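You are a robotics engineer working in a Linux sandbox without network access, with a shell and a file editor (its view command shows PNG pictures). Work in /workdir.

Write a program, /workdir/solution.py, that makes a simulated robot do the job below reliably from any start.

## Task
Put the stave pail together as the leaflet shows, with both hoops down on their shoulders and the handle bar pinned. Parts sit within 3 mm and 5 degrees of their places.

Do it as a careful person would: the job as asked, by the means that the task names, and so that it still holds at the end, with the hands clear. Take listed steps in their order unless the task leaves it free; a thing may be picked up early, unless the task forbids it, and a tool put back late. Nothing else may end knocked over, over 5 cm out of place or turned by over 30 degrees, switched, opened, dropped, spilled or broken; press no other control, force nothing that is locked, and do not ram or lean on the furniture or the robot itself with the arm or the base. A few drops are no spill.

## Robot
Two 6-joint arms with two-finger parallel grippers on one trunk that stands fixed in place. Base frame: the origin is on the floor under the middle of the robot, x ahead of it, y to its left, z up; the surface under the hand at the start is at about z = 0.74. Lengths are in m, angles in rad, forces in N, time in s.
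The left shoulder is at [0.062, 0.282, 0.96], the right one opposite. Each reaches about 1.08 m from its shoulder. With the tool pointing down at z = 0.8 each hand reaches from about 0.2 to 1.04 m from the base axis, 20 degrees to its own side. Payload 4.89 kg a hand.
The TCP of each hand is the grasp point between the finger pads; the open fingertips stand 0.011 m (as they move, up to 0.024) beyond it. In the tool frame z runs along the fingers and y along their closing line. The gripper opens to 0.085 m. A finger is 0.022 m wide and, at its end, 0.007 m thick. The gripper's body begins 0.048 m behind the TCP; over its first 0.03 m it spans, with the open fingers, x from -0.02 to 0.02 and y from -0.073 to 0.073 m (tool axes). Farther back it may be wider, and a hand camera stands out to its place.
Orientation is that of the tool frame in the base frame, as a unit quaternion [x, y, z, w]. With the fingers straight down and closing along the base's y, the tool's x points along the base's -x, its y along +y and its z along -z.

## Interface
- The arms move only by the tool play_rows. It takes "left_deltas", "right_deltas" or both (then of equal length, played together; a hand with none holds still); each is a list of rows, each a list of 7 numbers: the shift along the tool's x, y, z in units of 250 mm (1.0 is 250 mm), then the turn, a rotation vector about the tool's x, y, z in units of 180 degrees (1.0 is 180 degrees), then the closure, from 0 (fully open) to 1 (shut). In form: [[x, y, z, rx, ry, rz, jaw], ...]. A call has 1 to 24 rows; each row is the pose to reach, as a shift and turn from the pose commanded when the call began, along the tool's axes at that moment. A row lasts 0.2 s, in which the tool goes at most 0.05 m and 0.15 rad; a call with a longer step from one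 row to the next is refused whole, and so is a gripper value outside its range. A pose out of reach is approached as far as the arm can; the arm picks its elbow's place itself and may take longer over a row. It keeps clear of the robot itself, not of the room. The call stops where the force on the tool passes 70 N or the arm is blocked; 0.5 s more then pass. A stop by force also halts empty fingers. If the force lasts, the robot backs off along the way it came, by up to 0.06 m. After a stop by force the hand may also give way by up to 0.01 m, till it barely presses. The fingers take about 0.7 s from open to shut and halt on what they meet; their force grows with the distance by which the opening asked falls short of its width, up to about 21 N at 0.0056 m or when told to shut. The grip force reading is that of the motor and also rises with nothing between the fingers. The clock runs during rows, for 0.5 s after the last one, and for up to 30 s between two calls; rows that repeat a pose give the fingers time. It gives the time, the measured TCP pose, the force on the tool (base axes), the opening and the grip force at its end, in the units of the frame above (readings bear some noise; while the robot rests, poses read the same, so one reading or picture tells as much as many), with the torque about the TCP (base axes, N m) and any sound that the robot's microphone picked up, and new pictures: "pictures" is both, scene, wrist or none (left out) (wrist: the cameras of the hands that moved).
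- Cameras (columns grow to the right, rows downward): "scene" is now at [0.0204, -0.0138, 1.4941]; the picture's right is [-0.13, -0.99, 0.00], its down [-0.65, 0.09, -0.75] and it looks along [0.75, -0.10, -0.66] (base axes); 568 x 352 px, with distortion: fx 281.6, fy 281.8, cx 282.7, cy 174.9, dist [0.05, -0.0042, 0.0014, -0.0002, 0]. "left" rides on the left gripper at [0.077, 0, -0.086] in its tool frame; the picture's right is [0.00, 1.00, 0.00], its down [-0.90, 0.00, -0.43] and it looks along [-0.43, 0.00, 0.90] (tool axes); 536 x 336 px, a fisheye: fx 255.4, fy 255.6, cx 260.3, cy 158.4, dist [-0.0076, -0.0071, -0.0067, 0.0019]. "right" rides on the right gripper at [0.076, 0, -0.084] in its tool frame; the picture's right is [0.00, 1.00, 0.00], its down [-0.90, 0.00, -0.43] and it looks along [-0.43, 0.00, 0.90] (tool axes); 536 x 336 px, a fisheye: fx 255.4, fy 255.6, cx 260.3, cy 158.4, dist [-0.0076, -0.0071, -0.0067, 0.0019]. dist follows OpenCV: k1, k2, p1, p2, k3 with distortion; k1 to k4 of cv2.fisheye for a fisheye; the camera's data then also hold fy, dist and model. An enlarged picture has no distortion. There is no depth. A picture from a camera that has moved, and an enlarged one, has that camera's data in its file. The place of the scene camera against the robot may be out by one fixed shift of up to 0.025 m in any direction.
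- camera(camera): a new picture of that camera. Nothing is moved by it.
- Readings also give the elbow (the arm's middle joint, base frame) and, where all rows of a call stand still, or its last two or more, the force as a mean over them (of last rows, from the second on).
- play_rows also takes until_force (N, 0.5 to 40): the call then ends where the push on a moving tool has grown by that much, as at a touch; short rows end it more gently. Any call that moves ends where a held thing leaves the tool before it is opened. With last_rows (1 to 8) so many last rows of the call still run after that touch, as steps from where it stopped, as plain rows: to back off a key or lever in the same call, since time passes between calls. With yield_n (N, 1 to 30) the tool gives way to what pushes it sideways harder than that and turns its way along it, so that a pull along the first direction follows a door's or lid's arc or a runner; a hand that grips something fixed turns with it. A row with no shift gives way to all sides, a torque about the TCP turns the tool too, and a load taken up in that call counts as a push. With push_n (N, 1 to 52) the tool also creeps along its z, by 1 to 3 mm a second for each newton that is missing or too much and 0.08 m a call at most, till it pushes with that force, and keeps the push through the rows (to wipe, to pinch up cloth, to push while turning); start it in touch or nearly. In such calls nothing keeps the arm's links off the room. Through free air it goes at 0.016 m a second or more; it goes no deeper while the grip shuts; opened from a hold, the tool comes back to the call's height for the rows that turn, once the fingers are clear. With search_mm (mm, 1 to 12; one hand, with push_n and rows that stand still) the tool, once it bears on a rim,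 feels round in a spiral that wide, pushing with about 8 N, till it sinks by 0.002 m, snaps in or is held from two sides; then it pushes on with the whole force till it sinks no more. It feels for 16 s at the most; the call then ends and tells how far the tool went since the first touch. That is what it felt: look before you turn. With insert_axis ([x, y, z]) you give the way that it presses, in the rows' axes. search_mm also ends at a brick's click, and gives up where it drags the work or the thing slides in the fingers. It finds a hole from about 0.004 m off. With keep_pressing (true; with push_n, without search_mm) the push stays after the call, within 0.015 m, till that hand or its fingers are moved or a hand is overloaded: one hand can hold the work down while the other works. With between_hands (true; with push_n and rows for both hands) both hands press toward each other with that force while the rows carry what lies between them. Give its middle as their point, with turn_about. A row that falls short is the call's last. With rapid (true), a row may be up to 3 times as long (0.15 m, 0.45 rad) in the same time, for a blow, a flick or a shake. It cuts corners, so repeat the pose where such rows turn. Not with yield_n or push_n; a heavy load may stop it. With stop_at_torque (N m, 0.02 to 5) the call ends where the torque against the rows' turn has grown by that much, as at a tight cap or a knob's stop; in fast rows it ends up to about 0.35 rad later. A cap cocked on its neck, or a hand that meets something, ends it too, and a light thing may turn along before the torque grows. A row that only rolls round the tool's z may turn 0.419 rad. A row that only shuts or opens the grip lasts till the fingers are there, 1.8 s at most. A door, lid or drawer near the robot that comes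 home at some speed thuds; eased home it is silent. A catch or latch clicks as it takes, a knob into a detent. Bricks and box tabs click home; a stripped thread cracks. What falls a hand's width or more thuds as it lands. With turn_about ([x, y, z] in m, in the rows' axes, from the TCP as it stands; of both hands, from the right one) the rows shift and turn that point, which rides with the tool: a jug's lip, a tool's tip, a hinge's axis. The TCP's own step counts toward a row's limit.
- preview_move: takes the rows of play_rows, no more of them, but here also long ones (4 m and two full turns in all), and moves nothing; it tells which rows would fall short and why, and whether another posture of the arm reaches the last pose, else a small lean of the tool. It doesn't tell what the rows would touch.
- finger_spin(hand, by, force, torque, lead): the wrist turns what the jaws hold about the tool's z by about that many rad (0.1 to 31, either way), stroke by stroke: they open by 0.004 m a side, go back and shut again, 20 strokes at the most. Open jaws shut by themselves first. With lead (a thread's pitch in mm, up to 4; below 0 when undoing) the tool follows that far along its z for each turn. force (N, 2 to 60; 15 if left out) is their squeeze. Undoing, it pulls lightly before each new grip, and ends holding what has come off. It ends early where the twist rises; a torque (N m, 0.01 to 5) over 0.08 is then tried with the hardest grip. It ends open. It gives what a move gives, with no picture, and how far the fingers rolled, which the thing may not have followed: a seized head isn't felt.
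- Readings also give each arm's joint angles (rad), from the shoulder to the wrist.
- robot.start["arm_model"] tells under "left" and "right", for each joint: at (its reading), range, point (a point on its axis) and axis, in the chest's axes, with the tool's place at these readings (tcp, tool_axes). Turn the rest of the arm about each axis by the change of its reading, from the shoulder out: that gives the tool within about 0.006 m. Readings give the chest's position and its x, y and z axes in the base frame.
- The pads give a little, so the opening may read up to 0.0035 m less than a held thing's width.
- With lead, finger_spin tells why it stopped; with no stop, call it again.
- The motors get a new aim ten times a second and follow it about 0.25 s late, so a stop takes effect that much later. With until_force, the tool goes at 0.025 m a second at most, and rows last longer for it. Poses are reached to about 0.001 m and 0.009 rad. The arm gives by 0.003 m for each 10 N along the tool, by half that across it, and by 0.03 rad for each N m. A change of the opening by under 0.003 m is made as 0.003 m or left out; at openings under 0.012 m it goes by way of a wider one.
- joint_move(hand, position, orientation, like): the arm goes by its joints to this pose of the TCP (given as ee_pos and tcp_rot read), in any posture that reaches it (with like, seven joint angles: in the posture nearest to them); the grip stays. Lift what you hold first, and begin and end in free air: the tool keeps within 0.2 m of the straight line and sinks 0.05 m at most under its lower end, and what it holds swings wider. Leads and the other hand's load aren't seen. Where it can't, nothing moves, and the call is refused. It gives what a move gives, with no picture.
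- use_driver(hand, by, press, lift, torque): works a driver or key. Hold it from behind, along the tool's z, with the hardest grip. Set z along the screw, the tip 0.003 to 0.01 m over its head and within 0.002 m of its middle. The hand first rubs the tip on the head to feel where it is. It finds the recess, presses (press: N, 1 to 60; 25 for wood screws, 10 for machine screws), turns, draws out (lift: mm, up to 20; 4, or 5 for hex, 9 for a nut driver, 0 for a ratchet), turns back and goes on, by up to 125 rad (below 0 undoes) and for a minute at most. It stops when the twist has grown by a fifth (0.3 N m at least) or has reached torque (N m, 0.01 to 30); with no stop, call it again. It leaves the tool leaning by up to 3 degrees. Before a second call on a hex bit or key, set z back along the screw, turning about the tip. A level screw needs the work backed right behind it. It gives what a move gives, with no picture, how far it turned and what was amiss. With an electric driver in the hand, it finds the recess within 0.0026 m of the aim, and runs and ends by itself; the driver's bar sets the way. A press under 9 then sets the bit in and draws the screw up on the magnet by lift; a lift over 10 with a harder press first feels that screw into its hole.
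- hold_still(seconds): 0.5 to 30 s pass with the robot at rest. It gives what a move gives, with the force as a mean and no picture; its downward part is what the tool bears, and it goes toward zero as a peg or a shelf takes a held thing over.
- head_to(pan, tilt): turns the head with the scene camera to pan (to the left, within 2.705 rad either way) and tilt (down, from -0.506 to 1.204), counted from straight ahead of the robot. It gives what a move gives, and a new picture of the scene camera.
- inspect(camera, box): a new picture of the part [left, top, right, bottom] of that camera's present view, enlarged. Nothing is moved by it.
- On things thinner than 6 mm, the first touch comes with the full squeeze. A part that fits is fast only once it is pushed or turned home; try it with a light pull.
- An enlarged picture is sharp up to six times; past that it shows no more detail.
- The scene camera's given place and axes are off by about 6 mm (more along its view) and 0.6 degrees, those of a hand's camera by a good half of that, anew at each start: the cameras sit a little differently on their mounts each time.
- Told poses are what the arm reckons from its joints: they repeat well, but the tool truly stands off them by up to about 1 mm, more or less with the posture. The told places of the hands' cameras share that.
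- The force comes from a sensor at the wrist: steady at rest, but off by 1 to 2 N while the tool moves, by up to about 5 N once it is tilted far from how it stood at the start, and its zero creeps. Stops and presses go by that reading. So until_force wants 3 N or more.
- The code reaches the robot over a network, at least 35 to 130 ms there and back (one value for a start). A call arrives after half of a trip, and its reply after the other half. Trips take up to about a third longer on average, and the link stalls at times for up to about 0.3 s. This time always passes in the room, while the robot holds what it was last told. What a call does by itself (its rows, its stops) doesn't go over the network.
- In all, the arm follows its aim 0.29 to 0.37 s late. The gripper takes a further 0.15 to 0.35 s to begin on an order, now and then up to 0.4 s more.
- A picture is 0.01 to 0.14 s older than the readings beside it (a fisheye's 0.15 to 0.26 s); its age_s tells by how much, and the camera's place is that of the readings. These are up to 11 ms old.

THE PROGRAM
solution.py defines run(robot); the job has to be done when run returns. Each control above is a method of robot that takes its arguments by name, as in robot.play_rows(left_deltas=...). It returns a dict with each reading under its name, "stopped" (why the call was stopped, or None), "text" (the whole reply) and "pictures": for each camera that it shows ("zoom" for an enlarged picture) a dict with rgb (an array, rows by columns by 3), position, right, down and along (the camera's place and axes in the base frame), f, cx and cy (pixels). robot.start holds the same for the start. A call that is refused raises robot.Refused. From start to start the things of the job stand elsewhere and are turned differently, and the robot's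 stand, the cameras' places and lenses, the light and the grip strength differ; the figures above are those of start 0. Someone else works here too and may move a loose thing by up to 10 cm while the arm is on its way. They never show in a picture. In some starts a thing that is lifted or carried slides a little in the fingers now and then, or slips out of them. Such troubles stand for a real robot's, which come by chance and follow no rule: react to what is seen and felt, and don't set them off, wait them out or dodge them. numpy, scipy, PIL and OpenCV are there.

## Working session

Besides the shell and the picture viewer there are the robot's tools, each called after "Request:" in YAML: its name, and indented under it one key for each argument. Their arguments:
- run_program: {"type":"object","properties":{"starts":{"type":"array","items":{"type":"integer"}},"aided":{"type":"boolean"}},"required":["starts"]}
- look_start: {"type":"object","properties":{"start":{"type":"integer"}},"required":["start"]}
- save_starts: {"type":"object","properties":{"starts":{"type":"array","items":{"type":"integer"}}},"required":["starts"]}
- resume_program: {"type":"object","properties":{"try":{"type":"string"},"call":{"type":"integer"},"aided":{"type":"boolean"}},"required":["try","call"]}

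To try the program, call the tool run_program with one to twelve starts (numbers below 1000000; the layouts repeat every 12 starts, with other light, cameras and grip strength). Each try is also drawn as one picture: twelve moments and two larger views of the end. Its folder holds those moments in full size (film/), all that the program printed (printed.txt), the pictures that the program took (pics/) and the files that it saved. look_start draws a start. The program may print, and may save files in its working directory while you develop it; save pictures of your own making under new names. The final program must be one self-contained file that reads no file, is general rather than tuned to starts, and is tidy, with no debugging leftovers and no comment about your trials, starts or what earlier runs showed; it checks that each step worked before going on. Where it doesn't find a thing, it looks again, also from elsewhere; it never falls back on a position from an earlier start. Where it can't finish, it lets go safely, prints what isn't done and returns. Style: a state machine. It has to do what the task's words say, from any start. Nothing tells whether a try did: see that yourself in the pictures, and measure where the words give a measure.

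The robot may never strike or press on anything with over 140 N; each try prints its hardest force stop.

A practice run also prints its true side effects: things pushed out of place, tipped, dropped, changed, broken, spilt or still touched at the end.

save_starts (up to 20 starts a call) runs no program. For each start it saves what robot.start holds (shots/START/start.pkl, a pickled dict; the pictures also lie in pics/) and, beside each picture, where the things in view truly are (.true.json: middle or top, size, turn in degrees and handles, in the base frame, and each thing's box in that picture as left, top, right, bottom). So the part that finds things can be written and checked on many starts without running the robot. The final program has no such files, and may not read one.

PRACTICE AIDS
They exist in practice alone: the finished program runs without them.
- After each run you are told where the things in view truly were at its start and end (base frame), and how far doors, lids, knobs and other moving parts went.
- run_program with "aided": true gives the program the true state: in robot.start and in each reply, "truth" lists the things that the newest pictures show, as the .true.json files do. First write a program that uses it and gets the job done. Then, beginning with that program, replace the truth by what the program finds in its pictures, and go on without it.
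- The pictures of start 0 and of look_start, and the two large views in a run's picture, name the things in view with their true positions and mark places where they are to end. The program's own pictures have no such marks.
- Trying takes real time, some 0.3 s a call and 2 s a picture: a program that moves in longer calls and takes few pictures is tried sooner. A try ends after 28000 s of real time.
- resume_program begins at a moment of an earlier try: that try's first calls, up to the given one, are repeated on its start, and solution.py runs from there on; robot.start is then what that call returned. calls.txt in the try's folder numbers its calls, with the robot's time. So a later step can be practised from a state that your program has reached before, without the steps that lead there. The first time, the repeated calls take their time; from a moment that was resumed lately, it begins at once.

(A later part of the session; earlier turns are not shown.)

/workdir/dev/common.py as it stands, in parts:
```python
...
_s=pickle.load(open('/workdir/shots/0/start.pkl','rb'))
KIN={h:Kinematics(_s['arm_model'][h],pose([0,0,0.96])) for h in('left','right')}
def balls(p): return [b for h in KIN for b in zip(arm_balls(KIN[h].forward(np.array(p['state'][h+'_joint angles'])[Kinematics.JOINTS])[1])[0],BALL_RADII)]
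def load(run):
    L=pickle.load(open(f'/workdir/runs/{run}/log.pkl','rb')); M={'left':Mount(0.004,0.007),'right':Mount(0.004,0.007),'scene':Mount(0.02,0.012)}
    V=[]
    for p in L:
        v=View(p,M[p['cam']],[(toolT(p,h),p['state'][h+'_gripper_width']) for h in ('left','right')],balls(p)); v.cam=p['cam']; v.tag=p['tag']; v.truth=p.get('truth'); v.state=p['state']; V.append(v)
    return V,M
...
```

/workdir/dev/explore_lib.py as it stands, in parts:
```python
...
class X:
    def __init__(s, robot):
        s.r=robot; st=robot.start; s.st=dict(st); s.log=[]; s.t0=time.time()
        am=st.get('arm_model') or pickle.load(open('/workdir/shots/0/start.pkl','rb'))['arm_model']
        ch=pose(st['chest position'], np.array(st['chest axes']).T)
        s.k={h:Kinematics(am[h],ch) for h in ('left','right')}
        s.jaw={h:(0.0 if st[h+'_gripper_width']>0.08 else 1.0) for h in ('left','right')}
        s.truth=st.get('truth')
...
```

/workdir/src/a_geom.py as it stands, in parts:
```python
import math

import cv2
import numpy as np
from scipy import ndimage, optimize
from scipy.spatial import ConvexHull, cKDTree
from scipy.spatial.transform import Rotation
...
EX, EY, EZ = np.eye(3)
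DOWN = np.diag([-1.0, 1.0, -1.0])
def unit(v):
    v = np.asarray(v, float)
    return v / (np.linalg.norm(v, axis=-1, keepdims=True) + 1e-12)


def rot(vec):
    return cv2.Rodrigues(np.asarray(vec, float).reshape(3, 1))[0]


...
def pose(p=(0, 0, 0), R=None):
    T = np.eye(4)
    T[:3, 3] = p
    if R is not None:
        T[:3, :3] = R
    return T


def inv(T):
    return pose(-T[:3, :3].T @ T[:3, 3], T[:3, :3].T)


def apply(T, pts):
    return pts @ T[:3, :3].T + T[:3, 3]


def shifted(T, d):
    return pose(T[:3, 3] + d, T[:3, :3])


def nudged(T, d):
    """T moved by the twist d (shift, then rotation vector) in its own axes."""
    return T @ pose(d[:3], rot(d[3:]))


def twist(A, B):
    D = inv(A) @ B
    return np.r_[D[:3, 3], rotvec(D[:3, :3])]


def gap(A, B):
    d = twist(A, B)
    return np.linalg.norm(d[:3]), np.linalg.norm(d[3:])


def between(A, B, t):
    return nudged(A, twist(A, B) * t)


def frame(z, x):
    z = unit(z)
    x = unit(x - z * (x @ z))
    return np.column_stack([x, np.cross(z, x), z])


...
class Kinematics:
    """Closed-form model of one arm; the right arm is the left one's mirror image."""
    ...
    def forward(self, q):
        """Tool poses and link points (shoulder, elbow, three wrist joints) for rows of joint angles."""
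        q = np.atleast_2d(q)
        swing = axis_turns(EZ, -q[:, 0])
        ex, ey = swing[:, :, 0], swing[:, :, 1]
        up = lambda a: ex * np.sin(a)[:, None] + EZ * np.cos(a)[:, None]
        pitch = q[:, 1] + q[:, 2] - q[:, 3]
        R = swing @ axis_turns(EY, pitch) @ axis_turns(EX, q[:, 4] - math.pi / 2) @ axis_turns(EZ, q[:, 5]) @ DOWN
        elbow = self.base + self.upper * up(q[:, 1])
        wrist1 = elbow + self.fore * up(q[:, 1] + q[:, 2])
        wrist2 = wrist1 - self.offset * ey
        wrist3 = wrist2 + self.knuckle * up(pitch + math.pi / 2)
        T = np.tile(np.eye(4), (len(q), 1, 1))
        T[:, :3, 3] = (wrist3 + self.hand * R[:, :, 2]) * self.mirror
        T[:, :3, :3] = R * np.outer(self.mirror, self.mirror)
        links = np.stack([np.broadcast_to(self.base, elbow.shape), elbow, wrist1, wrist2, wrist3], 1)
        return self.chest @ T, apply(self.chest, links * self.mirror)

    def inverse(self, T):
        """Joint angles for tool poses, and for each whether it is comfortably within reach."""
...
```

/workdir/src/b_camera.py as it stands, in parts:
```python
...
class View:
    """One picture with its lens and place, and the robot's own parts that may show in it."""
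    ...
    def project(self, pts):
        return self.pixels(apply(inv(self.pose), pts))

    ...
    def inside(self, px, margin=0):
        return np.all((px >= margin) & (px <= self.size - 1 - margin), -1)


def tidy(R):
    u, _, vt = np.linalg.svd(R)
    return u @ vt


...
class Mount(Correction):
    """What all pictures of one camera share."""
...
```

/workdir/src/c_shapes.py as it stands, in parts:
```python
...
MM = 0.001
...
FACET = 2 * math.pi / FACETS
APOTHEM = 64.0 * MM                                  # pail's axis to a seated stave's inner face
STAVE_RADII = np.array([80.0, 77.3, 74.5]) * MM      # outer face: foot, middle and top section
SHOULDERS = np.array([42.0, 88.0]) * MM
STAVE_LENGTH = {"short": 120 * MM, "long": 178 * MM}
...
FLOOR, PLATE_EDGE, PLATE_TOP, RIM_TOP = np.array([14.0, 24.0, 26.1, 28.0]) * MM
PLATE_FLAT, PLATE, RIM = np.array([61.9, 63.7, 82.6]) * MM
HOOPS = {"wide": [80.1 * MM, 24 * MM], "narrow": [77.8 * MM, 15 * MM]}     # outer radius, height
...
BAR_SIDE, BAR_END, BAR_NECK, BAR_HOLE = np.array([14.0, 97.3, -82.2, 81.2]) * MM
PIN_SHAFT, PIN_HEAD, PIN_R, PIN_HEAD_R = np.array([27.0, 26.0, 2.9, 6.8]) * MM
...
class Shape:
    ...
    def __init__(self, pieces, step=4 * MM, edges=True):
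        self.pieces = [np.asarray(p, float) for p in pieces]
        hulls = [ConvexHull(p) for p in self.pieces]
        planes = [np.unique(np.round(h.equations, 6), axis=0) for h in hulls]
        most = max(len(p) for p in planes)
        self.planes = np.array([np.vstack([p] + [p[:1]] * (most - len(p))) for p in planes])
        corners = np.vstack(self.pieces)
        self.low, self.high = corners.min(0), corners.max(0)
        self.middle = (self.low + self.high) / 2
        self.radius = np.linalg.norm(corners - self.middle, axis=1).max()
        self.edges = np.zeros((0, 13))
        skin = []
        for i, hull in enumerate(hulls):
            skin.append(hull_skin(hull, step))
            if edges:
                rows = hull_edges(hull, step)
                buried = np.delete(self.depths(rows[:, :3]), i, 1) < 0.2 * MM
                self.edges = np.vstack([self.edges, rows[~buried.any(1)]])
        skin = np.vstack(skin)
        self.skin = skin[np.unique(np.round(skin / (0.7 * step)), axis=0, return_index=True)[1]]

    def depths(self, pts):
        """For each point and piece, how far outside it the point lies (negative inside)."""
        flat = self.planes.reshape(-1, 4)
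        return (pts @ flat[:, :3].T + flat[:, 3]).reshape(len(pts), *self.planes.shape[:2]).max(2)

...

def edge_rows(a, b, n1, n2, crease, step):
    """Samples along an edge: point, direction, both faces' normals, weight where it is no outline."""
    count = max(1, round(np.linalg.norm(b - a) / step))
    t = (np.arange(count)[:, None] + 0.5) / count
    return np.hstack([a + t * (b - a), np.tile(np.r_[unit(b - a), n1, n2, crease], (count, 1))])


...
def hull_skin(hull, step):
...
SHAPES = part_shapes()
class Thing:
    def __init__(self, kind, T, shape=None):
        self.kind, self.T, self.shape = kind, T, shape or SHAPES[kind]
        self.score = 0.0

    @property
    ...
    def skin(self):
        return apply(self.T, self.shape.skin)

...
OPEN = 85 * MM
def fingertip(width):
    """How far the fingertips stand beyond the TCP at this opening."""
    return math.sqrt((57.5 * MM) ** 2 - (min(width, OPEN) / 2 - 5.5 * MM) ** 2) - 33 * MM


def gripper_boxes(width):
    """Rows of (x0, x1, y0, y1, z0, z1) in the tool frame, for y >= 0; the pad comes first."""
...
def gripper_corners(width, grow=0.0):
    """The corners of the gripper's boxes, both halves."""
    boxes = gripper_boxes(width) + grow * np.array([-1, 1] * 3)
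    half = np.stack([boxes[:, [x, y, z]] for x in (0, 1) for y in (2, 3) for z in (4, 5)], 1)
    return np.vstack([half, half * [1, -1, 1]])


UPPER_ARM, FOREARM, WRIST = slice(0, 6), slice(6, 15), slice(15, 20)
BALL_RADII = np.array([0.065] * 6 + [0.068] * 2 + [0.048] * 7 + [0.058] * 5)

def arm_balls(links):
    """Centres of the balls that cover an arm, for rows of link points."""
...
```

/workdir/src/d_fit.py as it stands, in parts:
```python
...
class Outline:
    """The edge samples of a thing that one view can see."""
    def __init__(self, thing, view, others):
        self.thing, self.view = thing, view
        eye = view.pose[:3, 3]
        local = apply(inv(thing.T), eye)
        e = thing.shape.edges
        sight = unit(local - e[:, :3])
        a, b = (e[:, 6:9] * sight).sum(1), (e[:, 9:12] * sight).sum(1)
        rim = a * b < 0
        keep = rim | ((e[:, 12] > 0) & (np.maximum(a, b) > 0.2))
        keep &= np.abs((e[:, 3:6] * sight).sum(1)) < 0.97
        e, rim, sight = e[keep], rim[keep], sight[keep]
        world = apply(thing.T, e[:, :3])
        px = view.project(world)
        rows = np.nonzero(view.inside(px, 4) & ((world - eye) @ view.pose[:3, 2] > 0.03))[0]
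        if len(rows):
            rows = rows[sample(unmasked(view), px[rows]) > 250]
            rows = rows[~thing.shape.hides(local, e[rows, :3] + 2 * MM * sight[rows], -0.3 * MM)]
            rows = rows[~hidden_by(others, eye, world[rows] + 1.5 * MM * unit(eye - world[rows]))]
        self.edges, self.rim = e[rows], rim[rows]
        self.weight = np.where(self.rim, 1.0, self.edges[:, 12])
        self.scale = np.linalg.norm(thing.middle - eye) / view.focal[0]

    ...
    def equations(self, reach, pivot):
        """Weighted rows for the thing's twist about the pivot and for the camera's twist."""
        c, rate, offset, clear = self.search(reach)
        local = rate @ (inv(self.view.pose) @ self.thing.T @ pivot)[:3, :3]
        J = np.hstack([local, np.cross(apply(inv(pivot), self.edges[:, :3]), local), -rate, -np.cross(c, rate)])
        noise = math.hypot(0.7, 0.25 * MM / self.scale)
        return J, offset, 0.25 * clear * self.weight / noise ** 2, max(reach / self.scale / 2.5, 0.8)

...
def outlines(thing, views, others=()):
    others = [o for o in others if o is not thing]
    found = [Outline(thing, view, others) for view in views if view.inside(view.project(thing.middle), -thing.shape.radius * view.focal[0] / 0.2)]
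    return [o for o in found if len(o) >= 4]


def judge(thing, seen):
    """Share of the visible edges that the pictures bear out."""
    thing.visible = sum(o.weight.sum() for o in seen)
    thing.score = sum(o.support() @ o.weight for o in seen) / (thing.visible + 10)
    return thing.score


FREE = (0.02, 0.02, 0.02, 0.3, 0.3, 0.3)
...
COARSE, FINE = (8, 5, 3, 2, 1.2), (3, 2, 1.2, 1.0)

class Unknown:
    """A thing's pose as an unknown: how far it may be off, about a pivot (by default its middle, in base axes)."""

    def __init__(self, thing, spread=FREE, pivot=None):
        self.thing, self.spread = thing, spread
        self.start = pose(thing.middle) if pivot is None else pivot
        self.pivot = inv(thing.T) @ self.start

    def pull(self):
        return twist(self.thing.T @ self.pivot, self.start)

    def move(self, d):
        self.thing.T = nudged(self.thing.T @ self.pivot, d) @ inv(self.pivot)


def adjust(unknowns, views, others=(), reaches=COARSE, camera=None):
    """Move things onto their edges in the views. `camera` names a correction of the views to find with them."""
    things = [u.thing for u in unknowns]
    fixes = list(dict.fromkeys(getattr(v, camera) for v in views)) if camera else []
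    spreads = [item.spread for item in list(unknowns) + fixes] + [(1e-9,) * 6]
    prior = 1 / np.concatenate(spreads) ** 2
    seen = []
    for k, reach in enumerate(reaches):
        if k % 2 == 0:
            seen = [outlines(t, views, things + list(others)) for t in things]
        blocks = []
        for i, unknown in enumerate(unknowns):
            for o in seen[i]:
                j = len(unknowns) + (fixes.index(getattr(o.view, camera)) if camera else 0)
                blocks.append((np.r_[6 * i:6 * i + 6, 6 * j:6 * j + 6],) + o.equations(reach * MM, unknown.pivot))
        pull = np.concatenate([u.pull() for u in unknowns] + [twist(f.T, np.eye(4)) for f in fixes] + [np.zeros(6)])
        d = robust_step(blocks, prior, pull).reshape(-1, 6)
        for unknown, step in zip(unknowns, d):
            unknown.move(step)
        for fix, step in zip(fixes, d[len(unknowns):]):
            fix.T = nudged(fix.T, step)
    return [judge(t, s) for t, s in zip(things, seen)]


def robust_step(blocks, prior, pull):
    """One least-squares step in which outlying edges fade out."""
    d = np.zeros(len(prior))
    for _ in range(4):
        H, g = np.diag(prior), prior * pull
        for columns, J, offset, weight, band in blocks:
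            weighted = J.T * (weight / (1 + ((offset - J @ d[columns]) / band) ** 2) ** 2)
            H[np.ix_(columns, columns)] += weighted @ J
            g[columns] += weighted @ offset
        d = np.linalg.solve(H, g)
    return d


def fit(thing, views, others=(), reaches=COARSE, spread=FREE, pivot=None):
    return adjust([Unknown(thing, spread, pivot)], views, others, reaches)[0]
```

View /workdir/v/a.png

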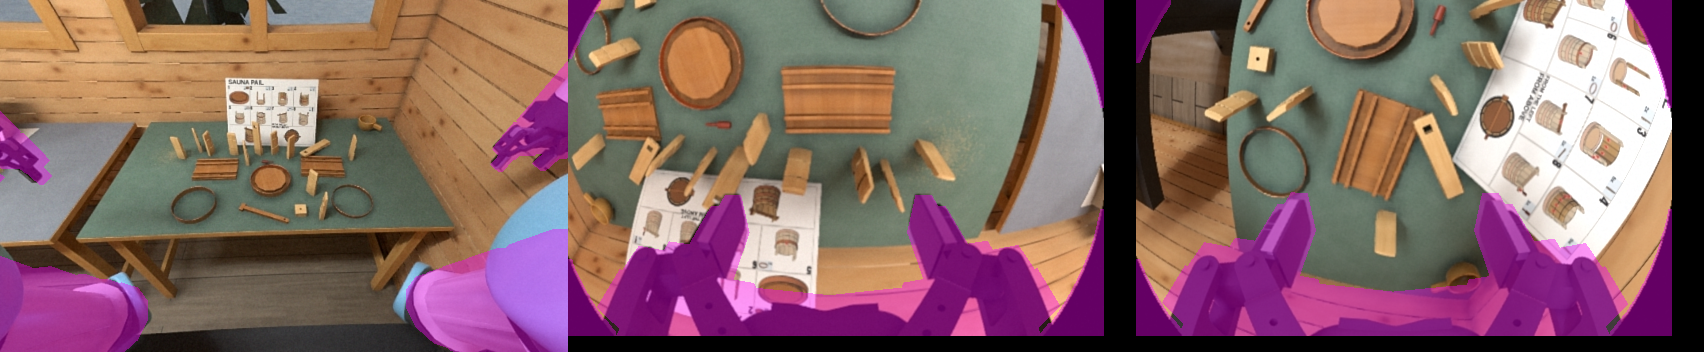

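```bash
cd /workdir && python3 - <<'E'
s=open('src/a_geom.py').read()
s=s.replace("import math\n\nimport cv2","import functools\nimport itertools\nimport math\n\nimport cv2")
s=s.replace("from scipy.spatial import ConvexHull, cKDTree","from scipy.sparse import csgraph\nfrom scipy.spatial import ConvexHull, cKDTree")
s=s.replace('''def inv(T):''','''def turned(vec):
    return pose(R=rot(vec))


def inv(T):''')
open('src/a_geom.py','w').write(s)
s=open('src/c_shapes.py').read()
s=s.replace('''        self.skin = skin[np.unique(np.round(skin / (0.7 * step)), axis=0, return_index=True)[1]]
''','''        self.skin = thinned(skin, 0.7 * step)
        self.sparse = thinned(skin, 7 * MM)
''')
s=s.replace('''def edge_rows(''','''def thinned(pts, step):
    return pts[np.unique(np.round(pts / step), axis=0, return_index=True)[1]]


def edge_rows(''')
s=s.replace('''UPPER_ARM, FOREARM, WRIST = slice(0, 6), slice(6, 15), slice(15, 20)
''','''@functools.lru_cache(maxsize=None)
def gripper_skin(millimetres):
    hulls = [ConvexHull(corners) for corners in gripper_corners(millimetres * MM)]
    return thinned(np.vstack([hull_skin(hull, 7 * MM) for hull in hulls]), 4 * MM)


def gripper_gaps(local, width):
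    """Distances from points in the tool frame to the gripper, negative inside it."""
    boxes = gripper_boxes(width)
    p = np.stack([local[..., 0], np.abs(local[..., 1]), local[..., 2]], -1)[..., None, :]
    d = np.maximum(boxes[:, 0::2] - p, p - boxes[:, 1::2])
    return (np.sqrt((np.maximum(d, 0) ** 2).sum(-1)) + np.minimum(d.max(-1), 0)).min(-1)


TRUNK = np.array([(0, 0, z) for z in np.arange(0.6, 1.6, 0.12)] + [(0.06, y, 0.85) for y in (-0.42, 0.42)])
TRUNK_RADII = np.array([0.15] * (len(TRUNK) - 2) + [0.0, 0.0])
''')
s=s.replace('''TRUNK = np.array([(0, 0, z) for z in np.arange(0.6, 1.6, 0.12)] + [(0.06, y, 0.85) for y in (-0.42, 0.42)])
TRUNK_RADII = np.array([0.15] * (len(TRUNK) - 2) + [0.0, 0.0])
''','''TRUNK, TRUNK_RADIUS = np.outer(np.arange(0.6, 1.6, 0.12), EZ), 0.15
''')
open('src/c_shapes.py','w').write(s)
E
cat > src/e_motion.py <<'E'
from d_fit import *  # dev

# ---------------------------------------------------------------- the robot

class Trouble(Exception):
    """A step did not go as planned; looking again may mend it."""


class Arm:
    def __init__(self, side, start):
        chest = pose(start["chest position"], tidy(np.array(start["chest axes"]).T))
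        self.side = side
        self.kin = Kinematics(start["arm_model"][side], chest)
        self.base = apply(chest, self.kin.base * self.kin.mirror)
        self.opening = OPEN
        self.load = self.grip = self.grasp = None
        self.read(start)

    def read(self, reply):
        value = lambda name: np.array(reply[self.side + "_" + name], float)
        self.T = pose(value("ee_pos"), Rotation.from_quat(value("tcp_rot")).as_matrix())
        self.width, self.force = float(value("gripper_width")), value("force")
        self.balls = arm_balls(self.kin.forward(value("joint angles")[Kinematics.JOINTS])[1])[0]
        if self.load:
            self.load.T = self.T @ self.grip

    def reaches(self, poses):
        return self.kin.inverse(poses)[1].all()

    def joints(self, T):
        return self.kin.inverse(T)[0][0]

    def holding(self, T):
        """The tool pose that brings the load to T."""
        return T @ inv(self.grip)


class Rig:
    """The robot's controls in terms of poses in the base frame."""

    def __init__(self, robot):
        self.robot = robot
        self.arms = [Arm(side, robot.start) for side in ("left", "right")]
        self.mounts = {"left": Mount(0.004, 0.007), "right": Mount(0.004, 0.007), "scene": Mount(0.02, 0.012)}
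        self.lenses = {name: self.view(name, robot.start["pictures"][name]) for name in self.mounts}
        self.lens_poses = {arm.side: inv(arm.T) @ self.lenses[arm.side].told for arm in self.arms}

    def other(self, arm):
        return self.arms[1 - self.arms.index(arm)]

    def absorb(self, reply):
        for arm in self.arms:
            arm.read(reply)
        return reply["stopped"]

    def play(self, arm, poses, **options):
        """Run through the poses and come to rest on the last. Gives the reason of a stop, or None."""
        poses = list(poses) + [poses[-1]]
        for k in range(0, len(poses), 24):
            rows = [[*(d[:3] / 0.25), *(d[3:] / math.pi), 1 - arm.opening / OPEN]
                    for d in (twist(arm.T, T) for T in poses[k:k + 24])]
            try:
                reply = self.robot.play_rows(**{arm.side + "_deltas": np.array(rows).tolist()}, **options)
            except self.robot.Refused as refusal:
                raise Trouble(f"a move was refused: {refusal}")
            if self.absorb(reply):
                return reply["stopped"]
        return None

    def run(self, arm, poses):
        stop = self.play(arm, poses)
        if stop:
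            raise Trouble(stop)

    def slide(self, arm, *goals, step=0.02):
        """Straight lines through free air."""
        self.run(arm, straight([arm.T, *goals], step))

    def feel(self, arm, *goals, force=4.0, step=0.005):
        """Straight lines that end at a touch. Tells whether there was one."""
        stop = self.play(arm, straight([arm.T, *goals], step), until_force=force)
        if stop and "as much as was asked" not in stop:
            raise Trouble(stop)
        return bool(stop)

    def set_jaws(self, arm, opening):
        arm.opening = min(opening, OPEN)
        self.play(arm, [arm.T])

    def aim_head(self, target):
        x, y, z = target - self.lenses["scene"].pose[:3, 3]
        reply = self.robot.head_to(pan=math.atan2(y, x), tilt=min(math.atan2(-z, math.hypot(x, y)), 1.2))
        self.absorb(reply)
        return self.picture("scene")

    def view(self, camera, picture):
        return View(picture, self.mounts[camera], [(arm.T, arm.width) for arm in self.arms],
                    [ball for arm in self.arms for ball in zip(arm.balls, 1.15 * BALL_RADII)])

    def picture(self, camera):
        self.lenses[camera] = self.view(camera, self.robot.camera(camera=camera)["pictures"][camera])
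        return self.lenses[camera]

    def lens(self, camera):
        """The camera as it now stands, without a new picture."""
        lens = self.lenses[camera]
        for arm in self.arms:
            if arm.side == camera:
                lens.told = arm.T @ self.lens_poses[camera]
        return lens

    def zoom(self, camera, points, margin=0.012):
        """An enlarged picture of what lies round the points: a list of one view, or of none if they are out of sight."""
        lens = self.lens(camera)
        px = lens.project(points)
        px = px[lens.inside(px)]
        if len(px) < max(1, len(points) // 5):
            return []
        border = margin * lens.focal[0] / np.linalg.norm(points.mean(0) - lens.pose[:3, 3])
        low, high = px.min(0) - border, px.max(0) + border
        half = np.minimum(np.maximum((high - low) / 2, max(high - low) / 3.2), lens.size / 2 - 1)
        half = np.maximum(half, 30)
        centre = np.clip((low + high) / 2, half, lens.size - 1 - half)
        box = np.r_[centre - half, centre + half].round().astype(int).tolist()
        view = self.view(camera, self.robot.inspect(camera=camera, box=box)["pictures"]["zoom"])
        if "gain" in lens.cache:
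            view.cache["gain"] = lens.cache["gain"]
        return [view]


def straight(poses, step):
    rows = []
    for A, B in zip(poses, poses[1:]):
        shift, turn = gap(A, B)
        n = max(1, math.ceil(max(shift / step, turn / min(0.12, 6 * step))))
        rows += [between(A, B, k / n) for k in range(1, n + 1)]
    return rows


# ------------------------------------------------------- clearance and routes

class World:
    """What is known of the table and of all that is on it."""

    def __init__(self):
        self.table_z = 0.74
        self.table = np.array([[0.45, -0.5], [1.1, 0.65]])
        self.things = []
        self.clutter = np.zeros((0, 3))

    def room_gaps(self, pts):
        """Distances to the table top and to the walls behind the table and to its right."""
        return np.minimum(pts[..., 2] - self.table_z,
                          np.minimum(self.table[1, 0] - pts[..., 0], pts[..., 1] - self.table[0, 1]) + 0.05)

    def of_kind(self, *kinds):
        return [t for t in self.things if t.kind in kinds]


MARGIN = 0.025


class Space:
    """The clearance of an arm among the things. `beside` is the other arm, where it is to count."""

    def __init__(self, world, skip=(), beside=None):
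        self.world = world
        clouds = [t.skin for t in world.things if t not in skip] + [world.clutter, TRUNK]
        self.balls, self.radii = TRUNK, np.full(len(TRUNK), TRUNK_RADIUS)
        if beside:
            clouds.append(apply(beside.T, gripper_skin(round(beside.width / MM))))
            self.balls, self.radii = np.vstack([TRUNK, beside.balls]), np.r_[self.radii, BALL_RADII]
        self.points = np.vstack(clouds)
        self.tree = cKDTree(self.points, balanced_tree=False, compact_nodes=False)

    def near(self, pts, cap):
        return np.minimum(self.tree.query(pts, distance_upper_bound=cap)[0], cap)

    def load_gap(self, shape, T, cap=MARGIN):
        return self.near(apply(T, shape.sparse), cap).min()

    def hand_gap(self, T, width, cap=MARGIN):
        """The gripper against the things."""
        local = apply(inv(T), self.points)
        local = local[(local[:, 2] < 0.025 + cap) & (np.abs(local[:, 1]) < 0.075 + cap)
                      & (np.abs(local[:, 0] - 0.023) < 0.08 + cap) & (local[:, 2] > -0.205 - cap)]
        slim = (local[:, 2] > cap - 0.075) & (np.abs(local[:, 0]) > 0.02 + cap)
        return gripper_gaps(local[~slim], width).min(initial=cap)

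    def arm_gaps(self, kin, q, width, cap=MARGIN):
        """For rows of joint angles: the links against everything, and the gripper against the robot."""
        T, links = kin.forward(q)
        balls = arm_balls(links)
        gaps = np.minimum(self.near(balls, cap + 0.07), self.world.room_gaps(balls)) - BALL_RADII
        foreign = np.linalg.norm(balls[:, 1:, None] - self.balls, axis=3) - BALL_RADII[1:, None] - self.radii
        robot = np.concatenate([balls[:, :13], np.broadcast_to(self.balls, (len(T),) + self.balls.shape)], 1)
        hand = gripper_gaps((robot - T[:, None, :3, 3]) @ T[:, :3, :3], width) - np.r_[BALL_RADII[:13], self.radii]
        return np.minimum(np.minimum(gaps.min(1), foreign.min((1, 2))), np.minimum(hand.min(1), cap))

    def gaps(self, kin, q, width, carried=None):
        """For rows of joint angles: the least clearance of all, and the height of the lowest point over the table."""
        T = kin.forward(q)[0]
        place = lambda pts: pts @ T[:, :3, :3].transpose(0, 2, 1) + T[:, None, :3, 3]
        corners = gripper_corners(width)
        body = place(corners.reshape(-1, 3))
        gaps = self.arm_gaps(kin, q, width)
        if carried is not None:
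            load = place(carried)
            body = np.concatenate([body, load], 1)
            robot = np.linalg.norm(load[:, ::10, None] - self.balls, axis=3) - self.radii
            gaps = np.minimum(gaps, np.minimum(self.near(load, MARGIN).min(1), robot.min((1, 2))))
        gaps = np.minimum(gaps, self.world.room_gaps(body).min(1))
        radii = np.linalg.norm(corners[:, -1] - corners[:, 0], axis=1) / 2
        rough = (self.near(place(corners.mean(1)), MARGIN + radii.max()) - radii).min(1)
        for k in np.nonzero(rough < gaps)[0]:
            gaps[k] = min(gaps[k], self.hand_gap(T[k], width))
        return gaps, body[..., 2].min(1) - self.world.table_z


class Route:
    """A way for one arm through free air, made of straight pieces in joint space."""

    CRUISE = 0.15

    def __init__(self, space, arm, goal):
        self.space, self.arm, self.kin = space, arm, arm.kin
        self.width = arm.width if arm.load else max(arm.width, arm.opening)
        self.carried = apply(arm.grip, arm.load.shape.sparse) if arm.load else None
        self.ends = np.array([arm.T, goal])
        self.joints = self.kin.inverse(self.ends)[0]
        self.end_gaps, self.end_heights = space.gaps(self.kin, self.joints, self.width, self.carried)

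    def piece(self, a, b, fineness=0.015):
        T = self.kin.forward(np.linspace(a, b, 7))[0]
        length = sum(max(shift + 0.15 * turn, 0.3 * turn) for shift, turn in map(gap, T, T[1:]))
        return np.linspace(a, b, max(2, math.ceil(length / fineness) + 1))

    def clear(self, q, high):
        """Whether the rows keep the margin; near its ends the way may be as tight and as low as they are."""
        gaps, heights = self.space.gaps(self.kin, q, self.width, self.carried)
        away = self.kin.forward(q)[0][:, None, :3, 3] - self.ends[:, :3, 3]
        eased = np.minimum(self.end_gaps, np.maximum(self.end_gaps - 3 * MM, 0.6 * self.end_gaps)) - 0.5 * MM
        need = np.minimum((eased + 0.1 * np.linalg.norm(away, axis=2)).min(1), MARGIN - MM)
        floor = (self.end_heights - 0.02 + 1.2 * np.linalg.norm(away[..., :2], axis=2)).min(1)
        return (gaps >= need) & ((heights >= np.minimum(floor, self.CRUISE)) | (not high))

    def waypoints(self, count):
        """The two ends, raised and drawn-in poses near them, and random postures between those."""
        raised = [shifted(T, up * EZ + back * unit((self.arm.base - T[:3, 3]) * [1, 1, 0]))
                  for T in self.ends for up in (0.06, 0.12, 0.2) for back in (0, 0.06, 0.15)]
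        q, ok = self.kin.inverse(raised)
        pool = np.vstack([self.joints, q[ok], self.kin.inverse(home_pose(self.arm))[0]])
        random = np.random.default_rng(count)
        a, b = pool[random.integers(len(pool), size=(2, count))]
        mixed = a + random.random((count, 6)) * (b - a) + random.normal(0, 0.15, (count, 6))
        back, ok = self.kin.inverse(self.kin.forward(mixed)[0])
        return np.vstack([pool, mixed[ok & (np.abs(back - mixed).max(1) < 0.01)]])

    def search(self, high, count, patience):
        q = self.waypoints(count)
        q = q[self.clear(q, high) | (np.arange(len(q)) < 2)]
        cost = np.linalg.norm((q[:, None] - q) * [3, 3, 2.5, 1.3, 1.3, 1], axis=2) + 0.25
        known = set()
        while len(known) < patience:
            before = csgraph.dijkstra(cost, indices=1, return_predecessors=True)[1]
            if before[0] < 0:
                break
            path = [0]
            while path[-1] != 1:
                path.append(before[path[-1]])
            for a, b in zip(path, path[1:]):
                if (a, b) not in known:
                    known.add((a, b))
                    rows = self.piece(q[a], q[b])
                    if not (self.clear(rows[1::4], high).all() and self.clear(rows, high).all()):
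                        cost[a, b] = cost[b, a] = 0
                        break
            else:
                return q[path]
        return None

    def rows(self):
        for attempt in ((True, 10, 40), (False, 20, 60), (False, 120, 250)):
            path = self.search(*attempt)
            if path is not None:
                break
        else:
            raise Trouble(f"the {self.arm.side} arm finds no free way")
        rows = []
        for a, b in zip(path, path[1:]):
            q = self.piece(a, b)
            T = self.kin.forward(q)[0]
            gaps = self.space.gaps(self.kin, q, self.width, self.carried)[0]
            steps = np.array(list(map(gap, T, T[1:])))
            pace = np.clip(np.minimum(gaps[1:], gaps[:-1]) / MARGIN, 0.4, 1)
            time = np.r_[0, np.cumsum(np.maximum(steps[:, 0] / 0.042, steps[:, 1] / 0.13) / pace)]
            marks = np.linspace(0, time[-1], math.ceil(time[-1]) + 1)[1:]
            rows += list(self.kin.forward(a + np.outer(np.interp(marks, time, np.linspace(0, 1, len(q))), b - a))[0])
        return rows[:-1] + [self.ends[1]]


def home_pose(arm):
    return pose([0.42, 0.4 * arm.kin.sign, 1.15], DOWN)
E
python3 -c "
import sys; sys.path.insert(0,'src')
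import time; t=time.time()
from e_motion import *
print(time.time()-t,{k:(len(s.skin),len(s.sparse),len(s.edges)) for k,s in SHAPES.items()},len(gripper_skin(40)))"
```

```text
0.6956799030303955 {'short': (1788, 293, 332), 'long': (2561, 407, 470), 'wide': (2364, 368, 288), 'narrow': (1476, 276, 288), 'bottom': (10091, 1649, 444), 'bar': (1331, 251, 284), 'pin': (1155, 42, 496), 'rack': (5554, 1350, 580), 'block': (842, 146, 104)} 9032
```

```bash
cd /workdir && python3 - <<'E'
s=open('src/d_fit.py').read()
a=s.index("class Unknown:"); b=s.index("def robust_step(")
s=s[:a]+'''class Unknown:
    """The pose of things that move as one: how far it may be off about a pivot, by default in base axes."""

    def __init__(self, things, spread=FREE, pivot=None):
        self.things, self.spread = things, spread
        self.start = self.pivot = pose(things[0].middle) if pivot is None else pivot

    def move(self, d):
        motion = nudged(self.pivot, d) @ inv(self.pivot)
        self.pivot = motion @ self.pivot
        for thing in self.things:
            thing.T = motion @ thing.T


def adjust(unknowns, views, others=(), reaches=COARSE, camera=None):
    """Move things onto their edges in the views. `camera` names a correction of the views to find with them."""
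    owner = {thing: i for i, unknown in enumerate(unknowns) for thing in unknown.things}
    solids = list(owner) + [o for o in others if o not in owner]
    fixes = list(dict.fromkeys(getattr(v, camera) for v in views)) if camera else []
    prior = 1 / np.concatenate([item.spread for item in unknowns + fixes] + [(1e-9,) * 6]) ** 2
    seen = {}
    for k, reach in enumerate(reaches):
        if k % 2 == 0:
            seen = {thing: outlines(thing, views, solids) for thing in owner}
        blocks = []
        for thing, i in owner.items():
            for o in seen[thing]:
                j = len(unknowns) + (fixes.index(getattr(o.view, camera)) if camera else 0)
                blocks.append((np.r_[6 * i:6 * i + 6, 6 * j:6 * j + 6],) + o.equations(reach * MM, unknowns[i].pivot))
        pull = [twist(u.pivot, u.start) for u in unknowns] + [twist(f.T, np.eye(4)) for f in fixes]
        d = robust_step(blocks, prior, np.concatenate(pull + [np.zeros(6)])).reshape(-1, 6)
        for unknown, step in zip(unknowns, d):
            unknown.move(step)
        for fix, step in zip(fixes, d[len(unknowns):]):
            fix.T = nudged(fix.T, step)
    return [judge(thing, seen[thing]) for thing in owner]


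'''+s[b:]
s=s.replace("adjust([Unknown(thing, spread, pivot)]","adjust([Unknown([thing], spread, pivot)]")
s=s.replace('''        self.weight = np.where(self.rim, 1.0, self.edges[:, 12])''','''        self.weight = np.where(self.rim, 1.0, self.edges[:, 12])''')
s=s.replace('''    found = [Outline(thing, view, others) for view in views if view.inside(view.project(thing.middle), -thing.shape.radius * view.focal[0] / 0.2)]
''','''    corners = apply(thing.T, thing.shape.sparse[::8])
    found = [Outline(thing, view, others) for view in views if view.inside(view.project(corners)).any()]
''')
open('src/d_fit.py','w').write(s)
s=open('src/c_shapes.py').read()
s=s.replace("        self.score = 0.0\n","        self.score = self.visible = 0.0\n")
open('src/c_shapes.py','w').write(s)
E
cat > src/f_grasp.py <<'E'
from e_motion import *  # dev

# ------------------------------------------------------------------- grasps

class Grasp:
    """The tool's pose in a part's frame. With a `final` grasp the part can be put in its place."""

    def __init__(self, tip, along, closing, width, cost, final):
        self.T = pose(tip - along * fingertip(width), np.column_stack([np.cross(closing, along), closing, along]))
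        self.width, self.cost, self.final = width, cost, final


def both_ways(tip, along, closing, width, cost, final=False):
    return [Grasp(np.asarray(tip, float), along, side * closing, width, cost, final) for side in (1, -1)]


def degrees(*angles):
    return [math.radians(a) * side for a in angles for side in ((1, -1) if a else (1,))]


def stave_grasps(kind):
    top, long = STAVE_LENGTH[kind], kind == "long"
    thick = STAVE_RADII - APOTHEM
    wide = 2 * STAVE_RADII * math.sin(FACET / 2) - 0.4 * MM
    weight = 0.455 * top
    grasps = []
    for tilt in degrees(0, 15, 30, 45, 60, 75, 90):
        along = np.array([math.sin(tilt), 0, -math.cos(tilt)])
        reach = (15 if long else 13 - 3 * abs(math.sin(2 * tilt))) * MM
        for aside in np.array([0, 4, -4, 8, -8]) * MM:
            centre = np.array([aside, thick[2] / 2, top - (22 if long else 14) * MM])
            grasps += both_ways(centre + reach * along, along, EY, thick[2], 1.2 * tilt ** 2 + 50 * abs(aside), True)
    for lean in degrees(0, 15, 30, 45):
        for face in (1, -1):
            along = np.array([0, face * math.cos(lean), math.sin(lean)])
            for z in np.array([22, 55, 70, 100] if long else [15, 30, 55, 65]) * MM:
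                for deep in np.array([10, 7, 5, 3, 0.5]) * MM:
                    cost = 12 * abs(z - weight) + lean ** 2 + 150 * max(7 * MM - deep, 0)
                    grasps += both_ways([0, 7 * MM + face * (deep - 11 * MM * abs(math.sin(lean))), z], along, EX,
                                        wide[np.searchsorted(SHOULDERS, z)], cost)
        along = np.array([0, math.sin(lean), -math.cos(lean)])
        grasps += both_ways([0, 5 * MM, top - 12 * MM] + 10 * MM * along, along, EX, wide[2], 1 + lean ** 2)
    for lean in degrees(0, 15, 30, 45, 60, 90, 120, 135, 150, 165) + [math.pi]:
        along = np.array([math.cos(lean), 0, math.sin(lean)])
        for section, z in enumerate(np.array([20, 65, 106][:2 + long]) * MM):
            for deep in np.array([12, 4, -4]) * MM:
                if math.sin(lean) > -0.8 and (abs(math.sin(lean)) < 0.6 or section == 0):
                    cost = 12 * abs(z - weight) + 50 * (12 * MM - deep)
                    grasps += both_ways([0, thick[section] / 2, z] + deep * along, along, EY, thick[section], cost)
    return grasps


PINCH = {"wide": 11 * MM, "narrow": 9 * MM}


def rim_grasps(radius, height, depth, faces):
    grasps = []
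    for out in map(heading, np.arange(24) * math.pi / 12):
        for face in faces:
            for tilt in degrees(0, 20):
                along = -face * EZ * math.cos(tilt) + np.cross(EZ, out) * math.sin(tilt)
                z = height / 2 + face * (height / 2 - depth + 11 * MM * abs(math.sin(tilt)))
                grasps += both_ways((radius - MM) * out + z * EZ, along, out, 2 * MM, 8 * tilt ** 2, True)
    return grasps


def bar_grasps():
    grasps = []
    for face in (1, -1):
        for tilt in degrees(0, 20, 40):
            along = np.array([math.sin(tilt), 0, -face * math.cos(tilt)])
            z = -face * (4.5 * MM - 11 * MM * abs(math.sin(tilt)))
            x = BAR_NECK - 12 * MM * math.cos(tilt)
            grasps += both_ways([x, 0, z], along, EY, 30 * MM, 3 * tilt ** 2, True)
    for closing, down in ((EY, EZ), (EY, -EZ), (EZ, EY), (EZ, -EY)):
        for tilt in degrees(0, 30):
            for x in (0.0, -0.03, 0.03, 0.06):
                tip = x * EX + (4.5 * MM - 11 * MM * abs(math.sin(tilt))) * down
                grasps += both_ways(tip, down * math.cos(tilt) + EX * math.sin(tilt), closing, BAR_SIDE,
                                    10 * abs(x) + tilt ** 2)
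    return grasps


def pin_grasps():
    grasps = []
    for out in map(heading, np.arange(24) * math.pi / 12):
        for tilt in np.radians([0, 30, 45, 55, 65, 75]):
            along = -out * math.sin(tilt) - EZ * math.cos(tilt)
            for deep in np.array([5, 3.5] if tilt else [14]) * MM:
                reach = (deep - 11 * MM * math.cos(tilt)) / math.sin(tilt) if tilt else 6 * MM
                tip = (PIN_SHAFT + 15 * MM) * EZ + reach * along - 11 * MM * math.sin(2 * tilt) * EZ / 2
                grasps += both_ways(tip, along, np.cross(EZ, out), 2 * PIN_HEAD_R, 200 * max(5 * MM - deep, 0), True)
    return grasps


GRASPS = {kind: stave_grasps(kind) for kind in STAVE_LENGTH}
GRASPS.update({kind: rim_grasps(*HOOPS[kind], PINCH[kind], (1, -1)) for kind in HOOPS})
GRASPS.update(bottom=rim_grasps(RIM, RIM_TOP, 12 * MM, (1,)), bar=bar_grasps(), pin=pin_grasps())


# ------------------------------------------------------------------ planning

class Seat:
    """A place for a part, and the poses by which the part gets there; the first lies in free air."""

    def __init__(self, name, way, cost=0.0):
        self.name, self.way, self.cost = name, np.array(way), cost


class Choice:
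    def __init__(self, cost, **fields):
        self.cost = cost
        self.__dict__.update(fields)


def cheapest(options, examine, bound=math.inf, patience=40):
    """The best choice among (least cost, option) pairs, which `examine` turns into a choice or into None."""
    best = None
    for floor, option in sorted(options, key=lambda pair: pair[0]):
        patience -= best is not None
        if floor >= bound or patience < 0:
            break
        choice = examine(option)
        if choice and floor + choice.cost < bound:
            best = choice
            bound = best.cost = floor + choice.cost
    return best


def tightness(clearance):
    """What a small clearance costs."""
    return math.inf if clearance < 1.2 * MM else max(0.0, 7 * MM - clearance) ** 2 / (3 * MM) ** 2


def strain(q):
    """What awkward postures cost: a nearly straight elbow, a wrist near its limits."""
    over = lambda value, limit: np.maximum(value - limit, 0)
    return (3 * over(-q[..., 2], -0.5) + over(np.abs(q[..., 4] - math.pi / 2), 0.5) + 0.04 * np.abs(q[..., 5])
            + 2 * over(np.abs(q[..., 5]), 2.8) + over(np.abs(q[..., 1] + q[..., 2] - q[..., 3]), 0.8))


def backed(T, distance):
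    return T @ pose(-distance * EZ)


def covered(space, thing):
    """Whether something lies on the thing."""
    near = space.points[space.tree.query_ball_point(thing.middle, thing.shape.radius + 0.03)]
    near = near[near[:, 2] > thing.skin[:, 2].min() + 0.008]
    lifted = [thing.shape.depths(apply(inv(shifted(thing.T, up * EZ)), near)).min(1) for up in (0, 0.006, 0.014, 0.03)]
    return ((np.min(lifted[1:], 0) < -2.5 * MM) & (lifted[0] > -1.5 * MM)).sum() > 5


def pick_options(world, arm, thing, grasps):
    """The grasps that the arm reaches from above, with what they cost."""
    T = thing.T @ np.array([g.T for g in grasps])
    q, ok = arm.kin.inverse(T)
    ok &= (T[:, 2, 2] < -0.3) & arm.kin.inverse(backed(T, 0.05))[1] & arm.kin.inverse(pose(0.03 * EZ) @ T)[1]
    cost = strain(q) + 1.5 * (1 + T[:, 2, 2])
    return [(cost[k] + grasps[k].cost, grasps[k]) for k in np.nonzero(ok)[0]]


def examine_pick(space, arm, thing, grasp):
    T = thing.T @ grasp.T
    corners = apply(T, gripper_corners(grasp.width + 8 * MM))
    if space.world.room_gaps(corners).min() < 1.3 * MM:
        return None
    closed = min(space.hand_gap(T, grasp.width, 7 * MM), space.hand_gap(shifted(T, 0.025 * EZ), grasp.width, 7 * MM))
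    if closed < 1.2 * MM or space.arm_gaps(arm.kin, arm.joints(T), OPEN)[0] < 0.012:
        return None

    def examine(play):
        gaps = [space.hand_gap(backed(T, back), grasp.width + play, 7 * MM) for back in (0, 0.02, 0.05)]
        return Choice(tightness(min(closed, *gaps)), arm=arm, thing=thing, grasp=grasp, opening=grasp.width + play)

    return cheapest([(0.0, 20 * MM), (0.3, 13 * MM), (1.5, 8 * MM)], examine)


RELEASE = 9 * MM


def plan_seat(space, arm, shape, grip, width, seats, bound=math.inf):
    """The best seat for a part that the tool holds with the pose `grip` in the part's frame."""
    def examine(seat):
        tools = seat.way @ grip
        if space.load_gap(shape, seat.way[0]) < 6 * MM:
            return None
        if space.arm_gaps(arm.kin, arm.kin.inverse(tools)[0], width).min() < 0.012:
            return None
        gaps = [space.hand_gap(T, width, 7 * MM) for T in tools[:-1]]
        gaps += [space.hand_gap(backed(tools[-1], back), width + RELEASE, 7 * MM) for back in (0, 0.03)]
        gaps.append(space.world.room_gaps(apply(tools[-1], gripper_corners(width))).min() + 4 * MM)
        return Choice(tightness(min(gaps)) / 2, seat=seat)

    options = []
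    ends = np.array([[seat.way[0] @ grip, seat.way[-1] @ grip, backed(seat.way[-1] @ grip, 0.04)] for seat in seats])
    q, ok = arm.kin.inverse(ends)
    for seat, rows, fine in zip(seats, q.reshape(-1, 3, 6), ok.reshape(-1, 3)):
        if fine.all() and np.ptp(rows, axis=0).max() < 1.0:
            options.append((seat.cost + strain(rows).max(), seat))
    return cheapest(options, examine, bound, 8)


def hands_apart(giving, taking):
    """The least clearance between two grippers on one part, as the second comes and the first leaves."""
    near = gripper_skin(round(giving.width / MM) + 10)
    gaps = [gripper_gaps(apply(inv(backed(taking.T, a)) @ backed(giving.T, b), near[::3]), taking.width + 20 * MM).min()
            for a, b in ((0, 0), (0.04, 0), (0, 0.04))]
    return min(gaps)


def takers(space, arm, thing, seats):
    """The final grasps with which the arm could seat the thing, best first."""
    found = []
    for grasp in sorted((g for g in GRASPS[thing.kind] if g.final), key=lambda g: g.cost):
        if len(found) >= 12:
            break
        seating = plan_seat(space, arm, thing.shape, grasp.T, grasp.width, seats)
        if seating:
            found.append((grasp.cost + seating.cost, grasp))
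    return sorted(found, key=lambda pair: pair[0])


RELAY = 4.0


def plan_fetch(world, arms, things, seats, absent=()):
    """The best thing to take next, with which arm and grasp, be it straight to a seat or by way of the other hand."""
    best = None
    spaces = {thing: Space(world, [thing, *absent]) for thing in things}
    things = [thing for thing in things if not covered(spaces[thing], thing)]
    for relay, thing, arm in itertools.product((False, True), things, arms):
        space, bound = spaces[thing], best.cost if best else math.inf
        options = pick_options(world, arm, thing, [g for g in GRASPS[thing.kind] if g.final != relay])
        options = [(cost + relay * RELAY, grasp) for cost, grasp in options if cost + relay * RELAY < bound]
        seconds = takers(space, arms[1 - arms.index(arm)], thing, seats) if relay and options else []

        def examine(grasp):
            pick = examine_pick(space, arm, thing, grasp)
            if pick and relay:
                rest = next((cost for cost, second in seconds if hands_apart(grasp, second) > 8 * MM), math.inf)
            else:
                seating = pick and plan_seat(space, arm, thing.shape, grasp.T, grasp.width, seats)
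                rest = seating.cost if seating else math.inf
            if pick:
                pick.cost += rest
            return pick

        if seconds or not relay:
            best = cheapest(options, examine, bound) or best
    return best


def plan_relay(world, giver, taker, seats, places):
    """Where the giver should hold out its load, and how the taker should grasp it."""
    thing = giver.load
    space = Space(world, [thing])
    giving = Choice(0, T=inv(giver.grip), width=giver.width)
    turns = Rotation.random(1500, random_state=0).as_matrix()
    held = np.array([[pose(place - R @ thing.shape.middle, R) for R in turns] for place in places]).reshape(-1, 4, 4)

    def postures(arm, T):
        q, ok = arm.kin.inverse(T)
        return q, np.where(ok & arm.kin.inverse(backed(T, 0.07))[1], strain(q) + 2 * (1 + T[:, 2, 2]) ** 2, math.inf)

    first, first_cost = postures(giver, held @ giving.T)
    first_cost += 0.1 * np.abs(first - giver.joints(giver.T)).sum(1)

    def examine(grasp):
        apart = hands_apart(giving, grasp)
        second, second_cost = postures(taker, held @ grasp.T)
        total = first_cost + second_cost
        for k in np.argsort(total)[:40 * (apart > 5 * MM)]:
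            stance = Choice(0, T=held[k] @ giving.T, width=giver.width, balls=arm_balls(giver.kin.forward(first[k])[1])[0])
            if (total[k] < math.inf and space.gaps(giver.kin, first[k], OPEN, apply(giver.grip, thing.shape.sparse))[0] >= MARGIN
                    and space.gaps(taker.kin, second[k], OPEN)[0] >= MARGIN
                    and Space(World(), beside=stance).arm_gaps(taker.kin, second[k], OPEN) >= 0.02):
                return Choice(total[k] + tightness(apart / 2), held=held[k], grasp=grasp)
        return None

    return cheapest(takers(space, taker, thing, seats), examine, patience=5)
E
python3 -c "
import sys; sys.path.insert(0,'src')
import time; t=time.time()
from f_grasp import *
print(time.time()-t,{k:len(g) for k,g in GRASPS.items()})"
```

```text
0.6932299137115479 {'short': 866, 'long': 926, 'wide': 288, 'narrow': 288, 'bottom': 144, 'bar': 116, 'pin': 528}
```

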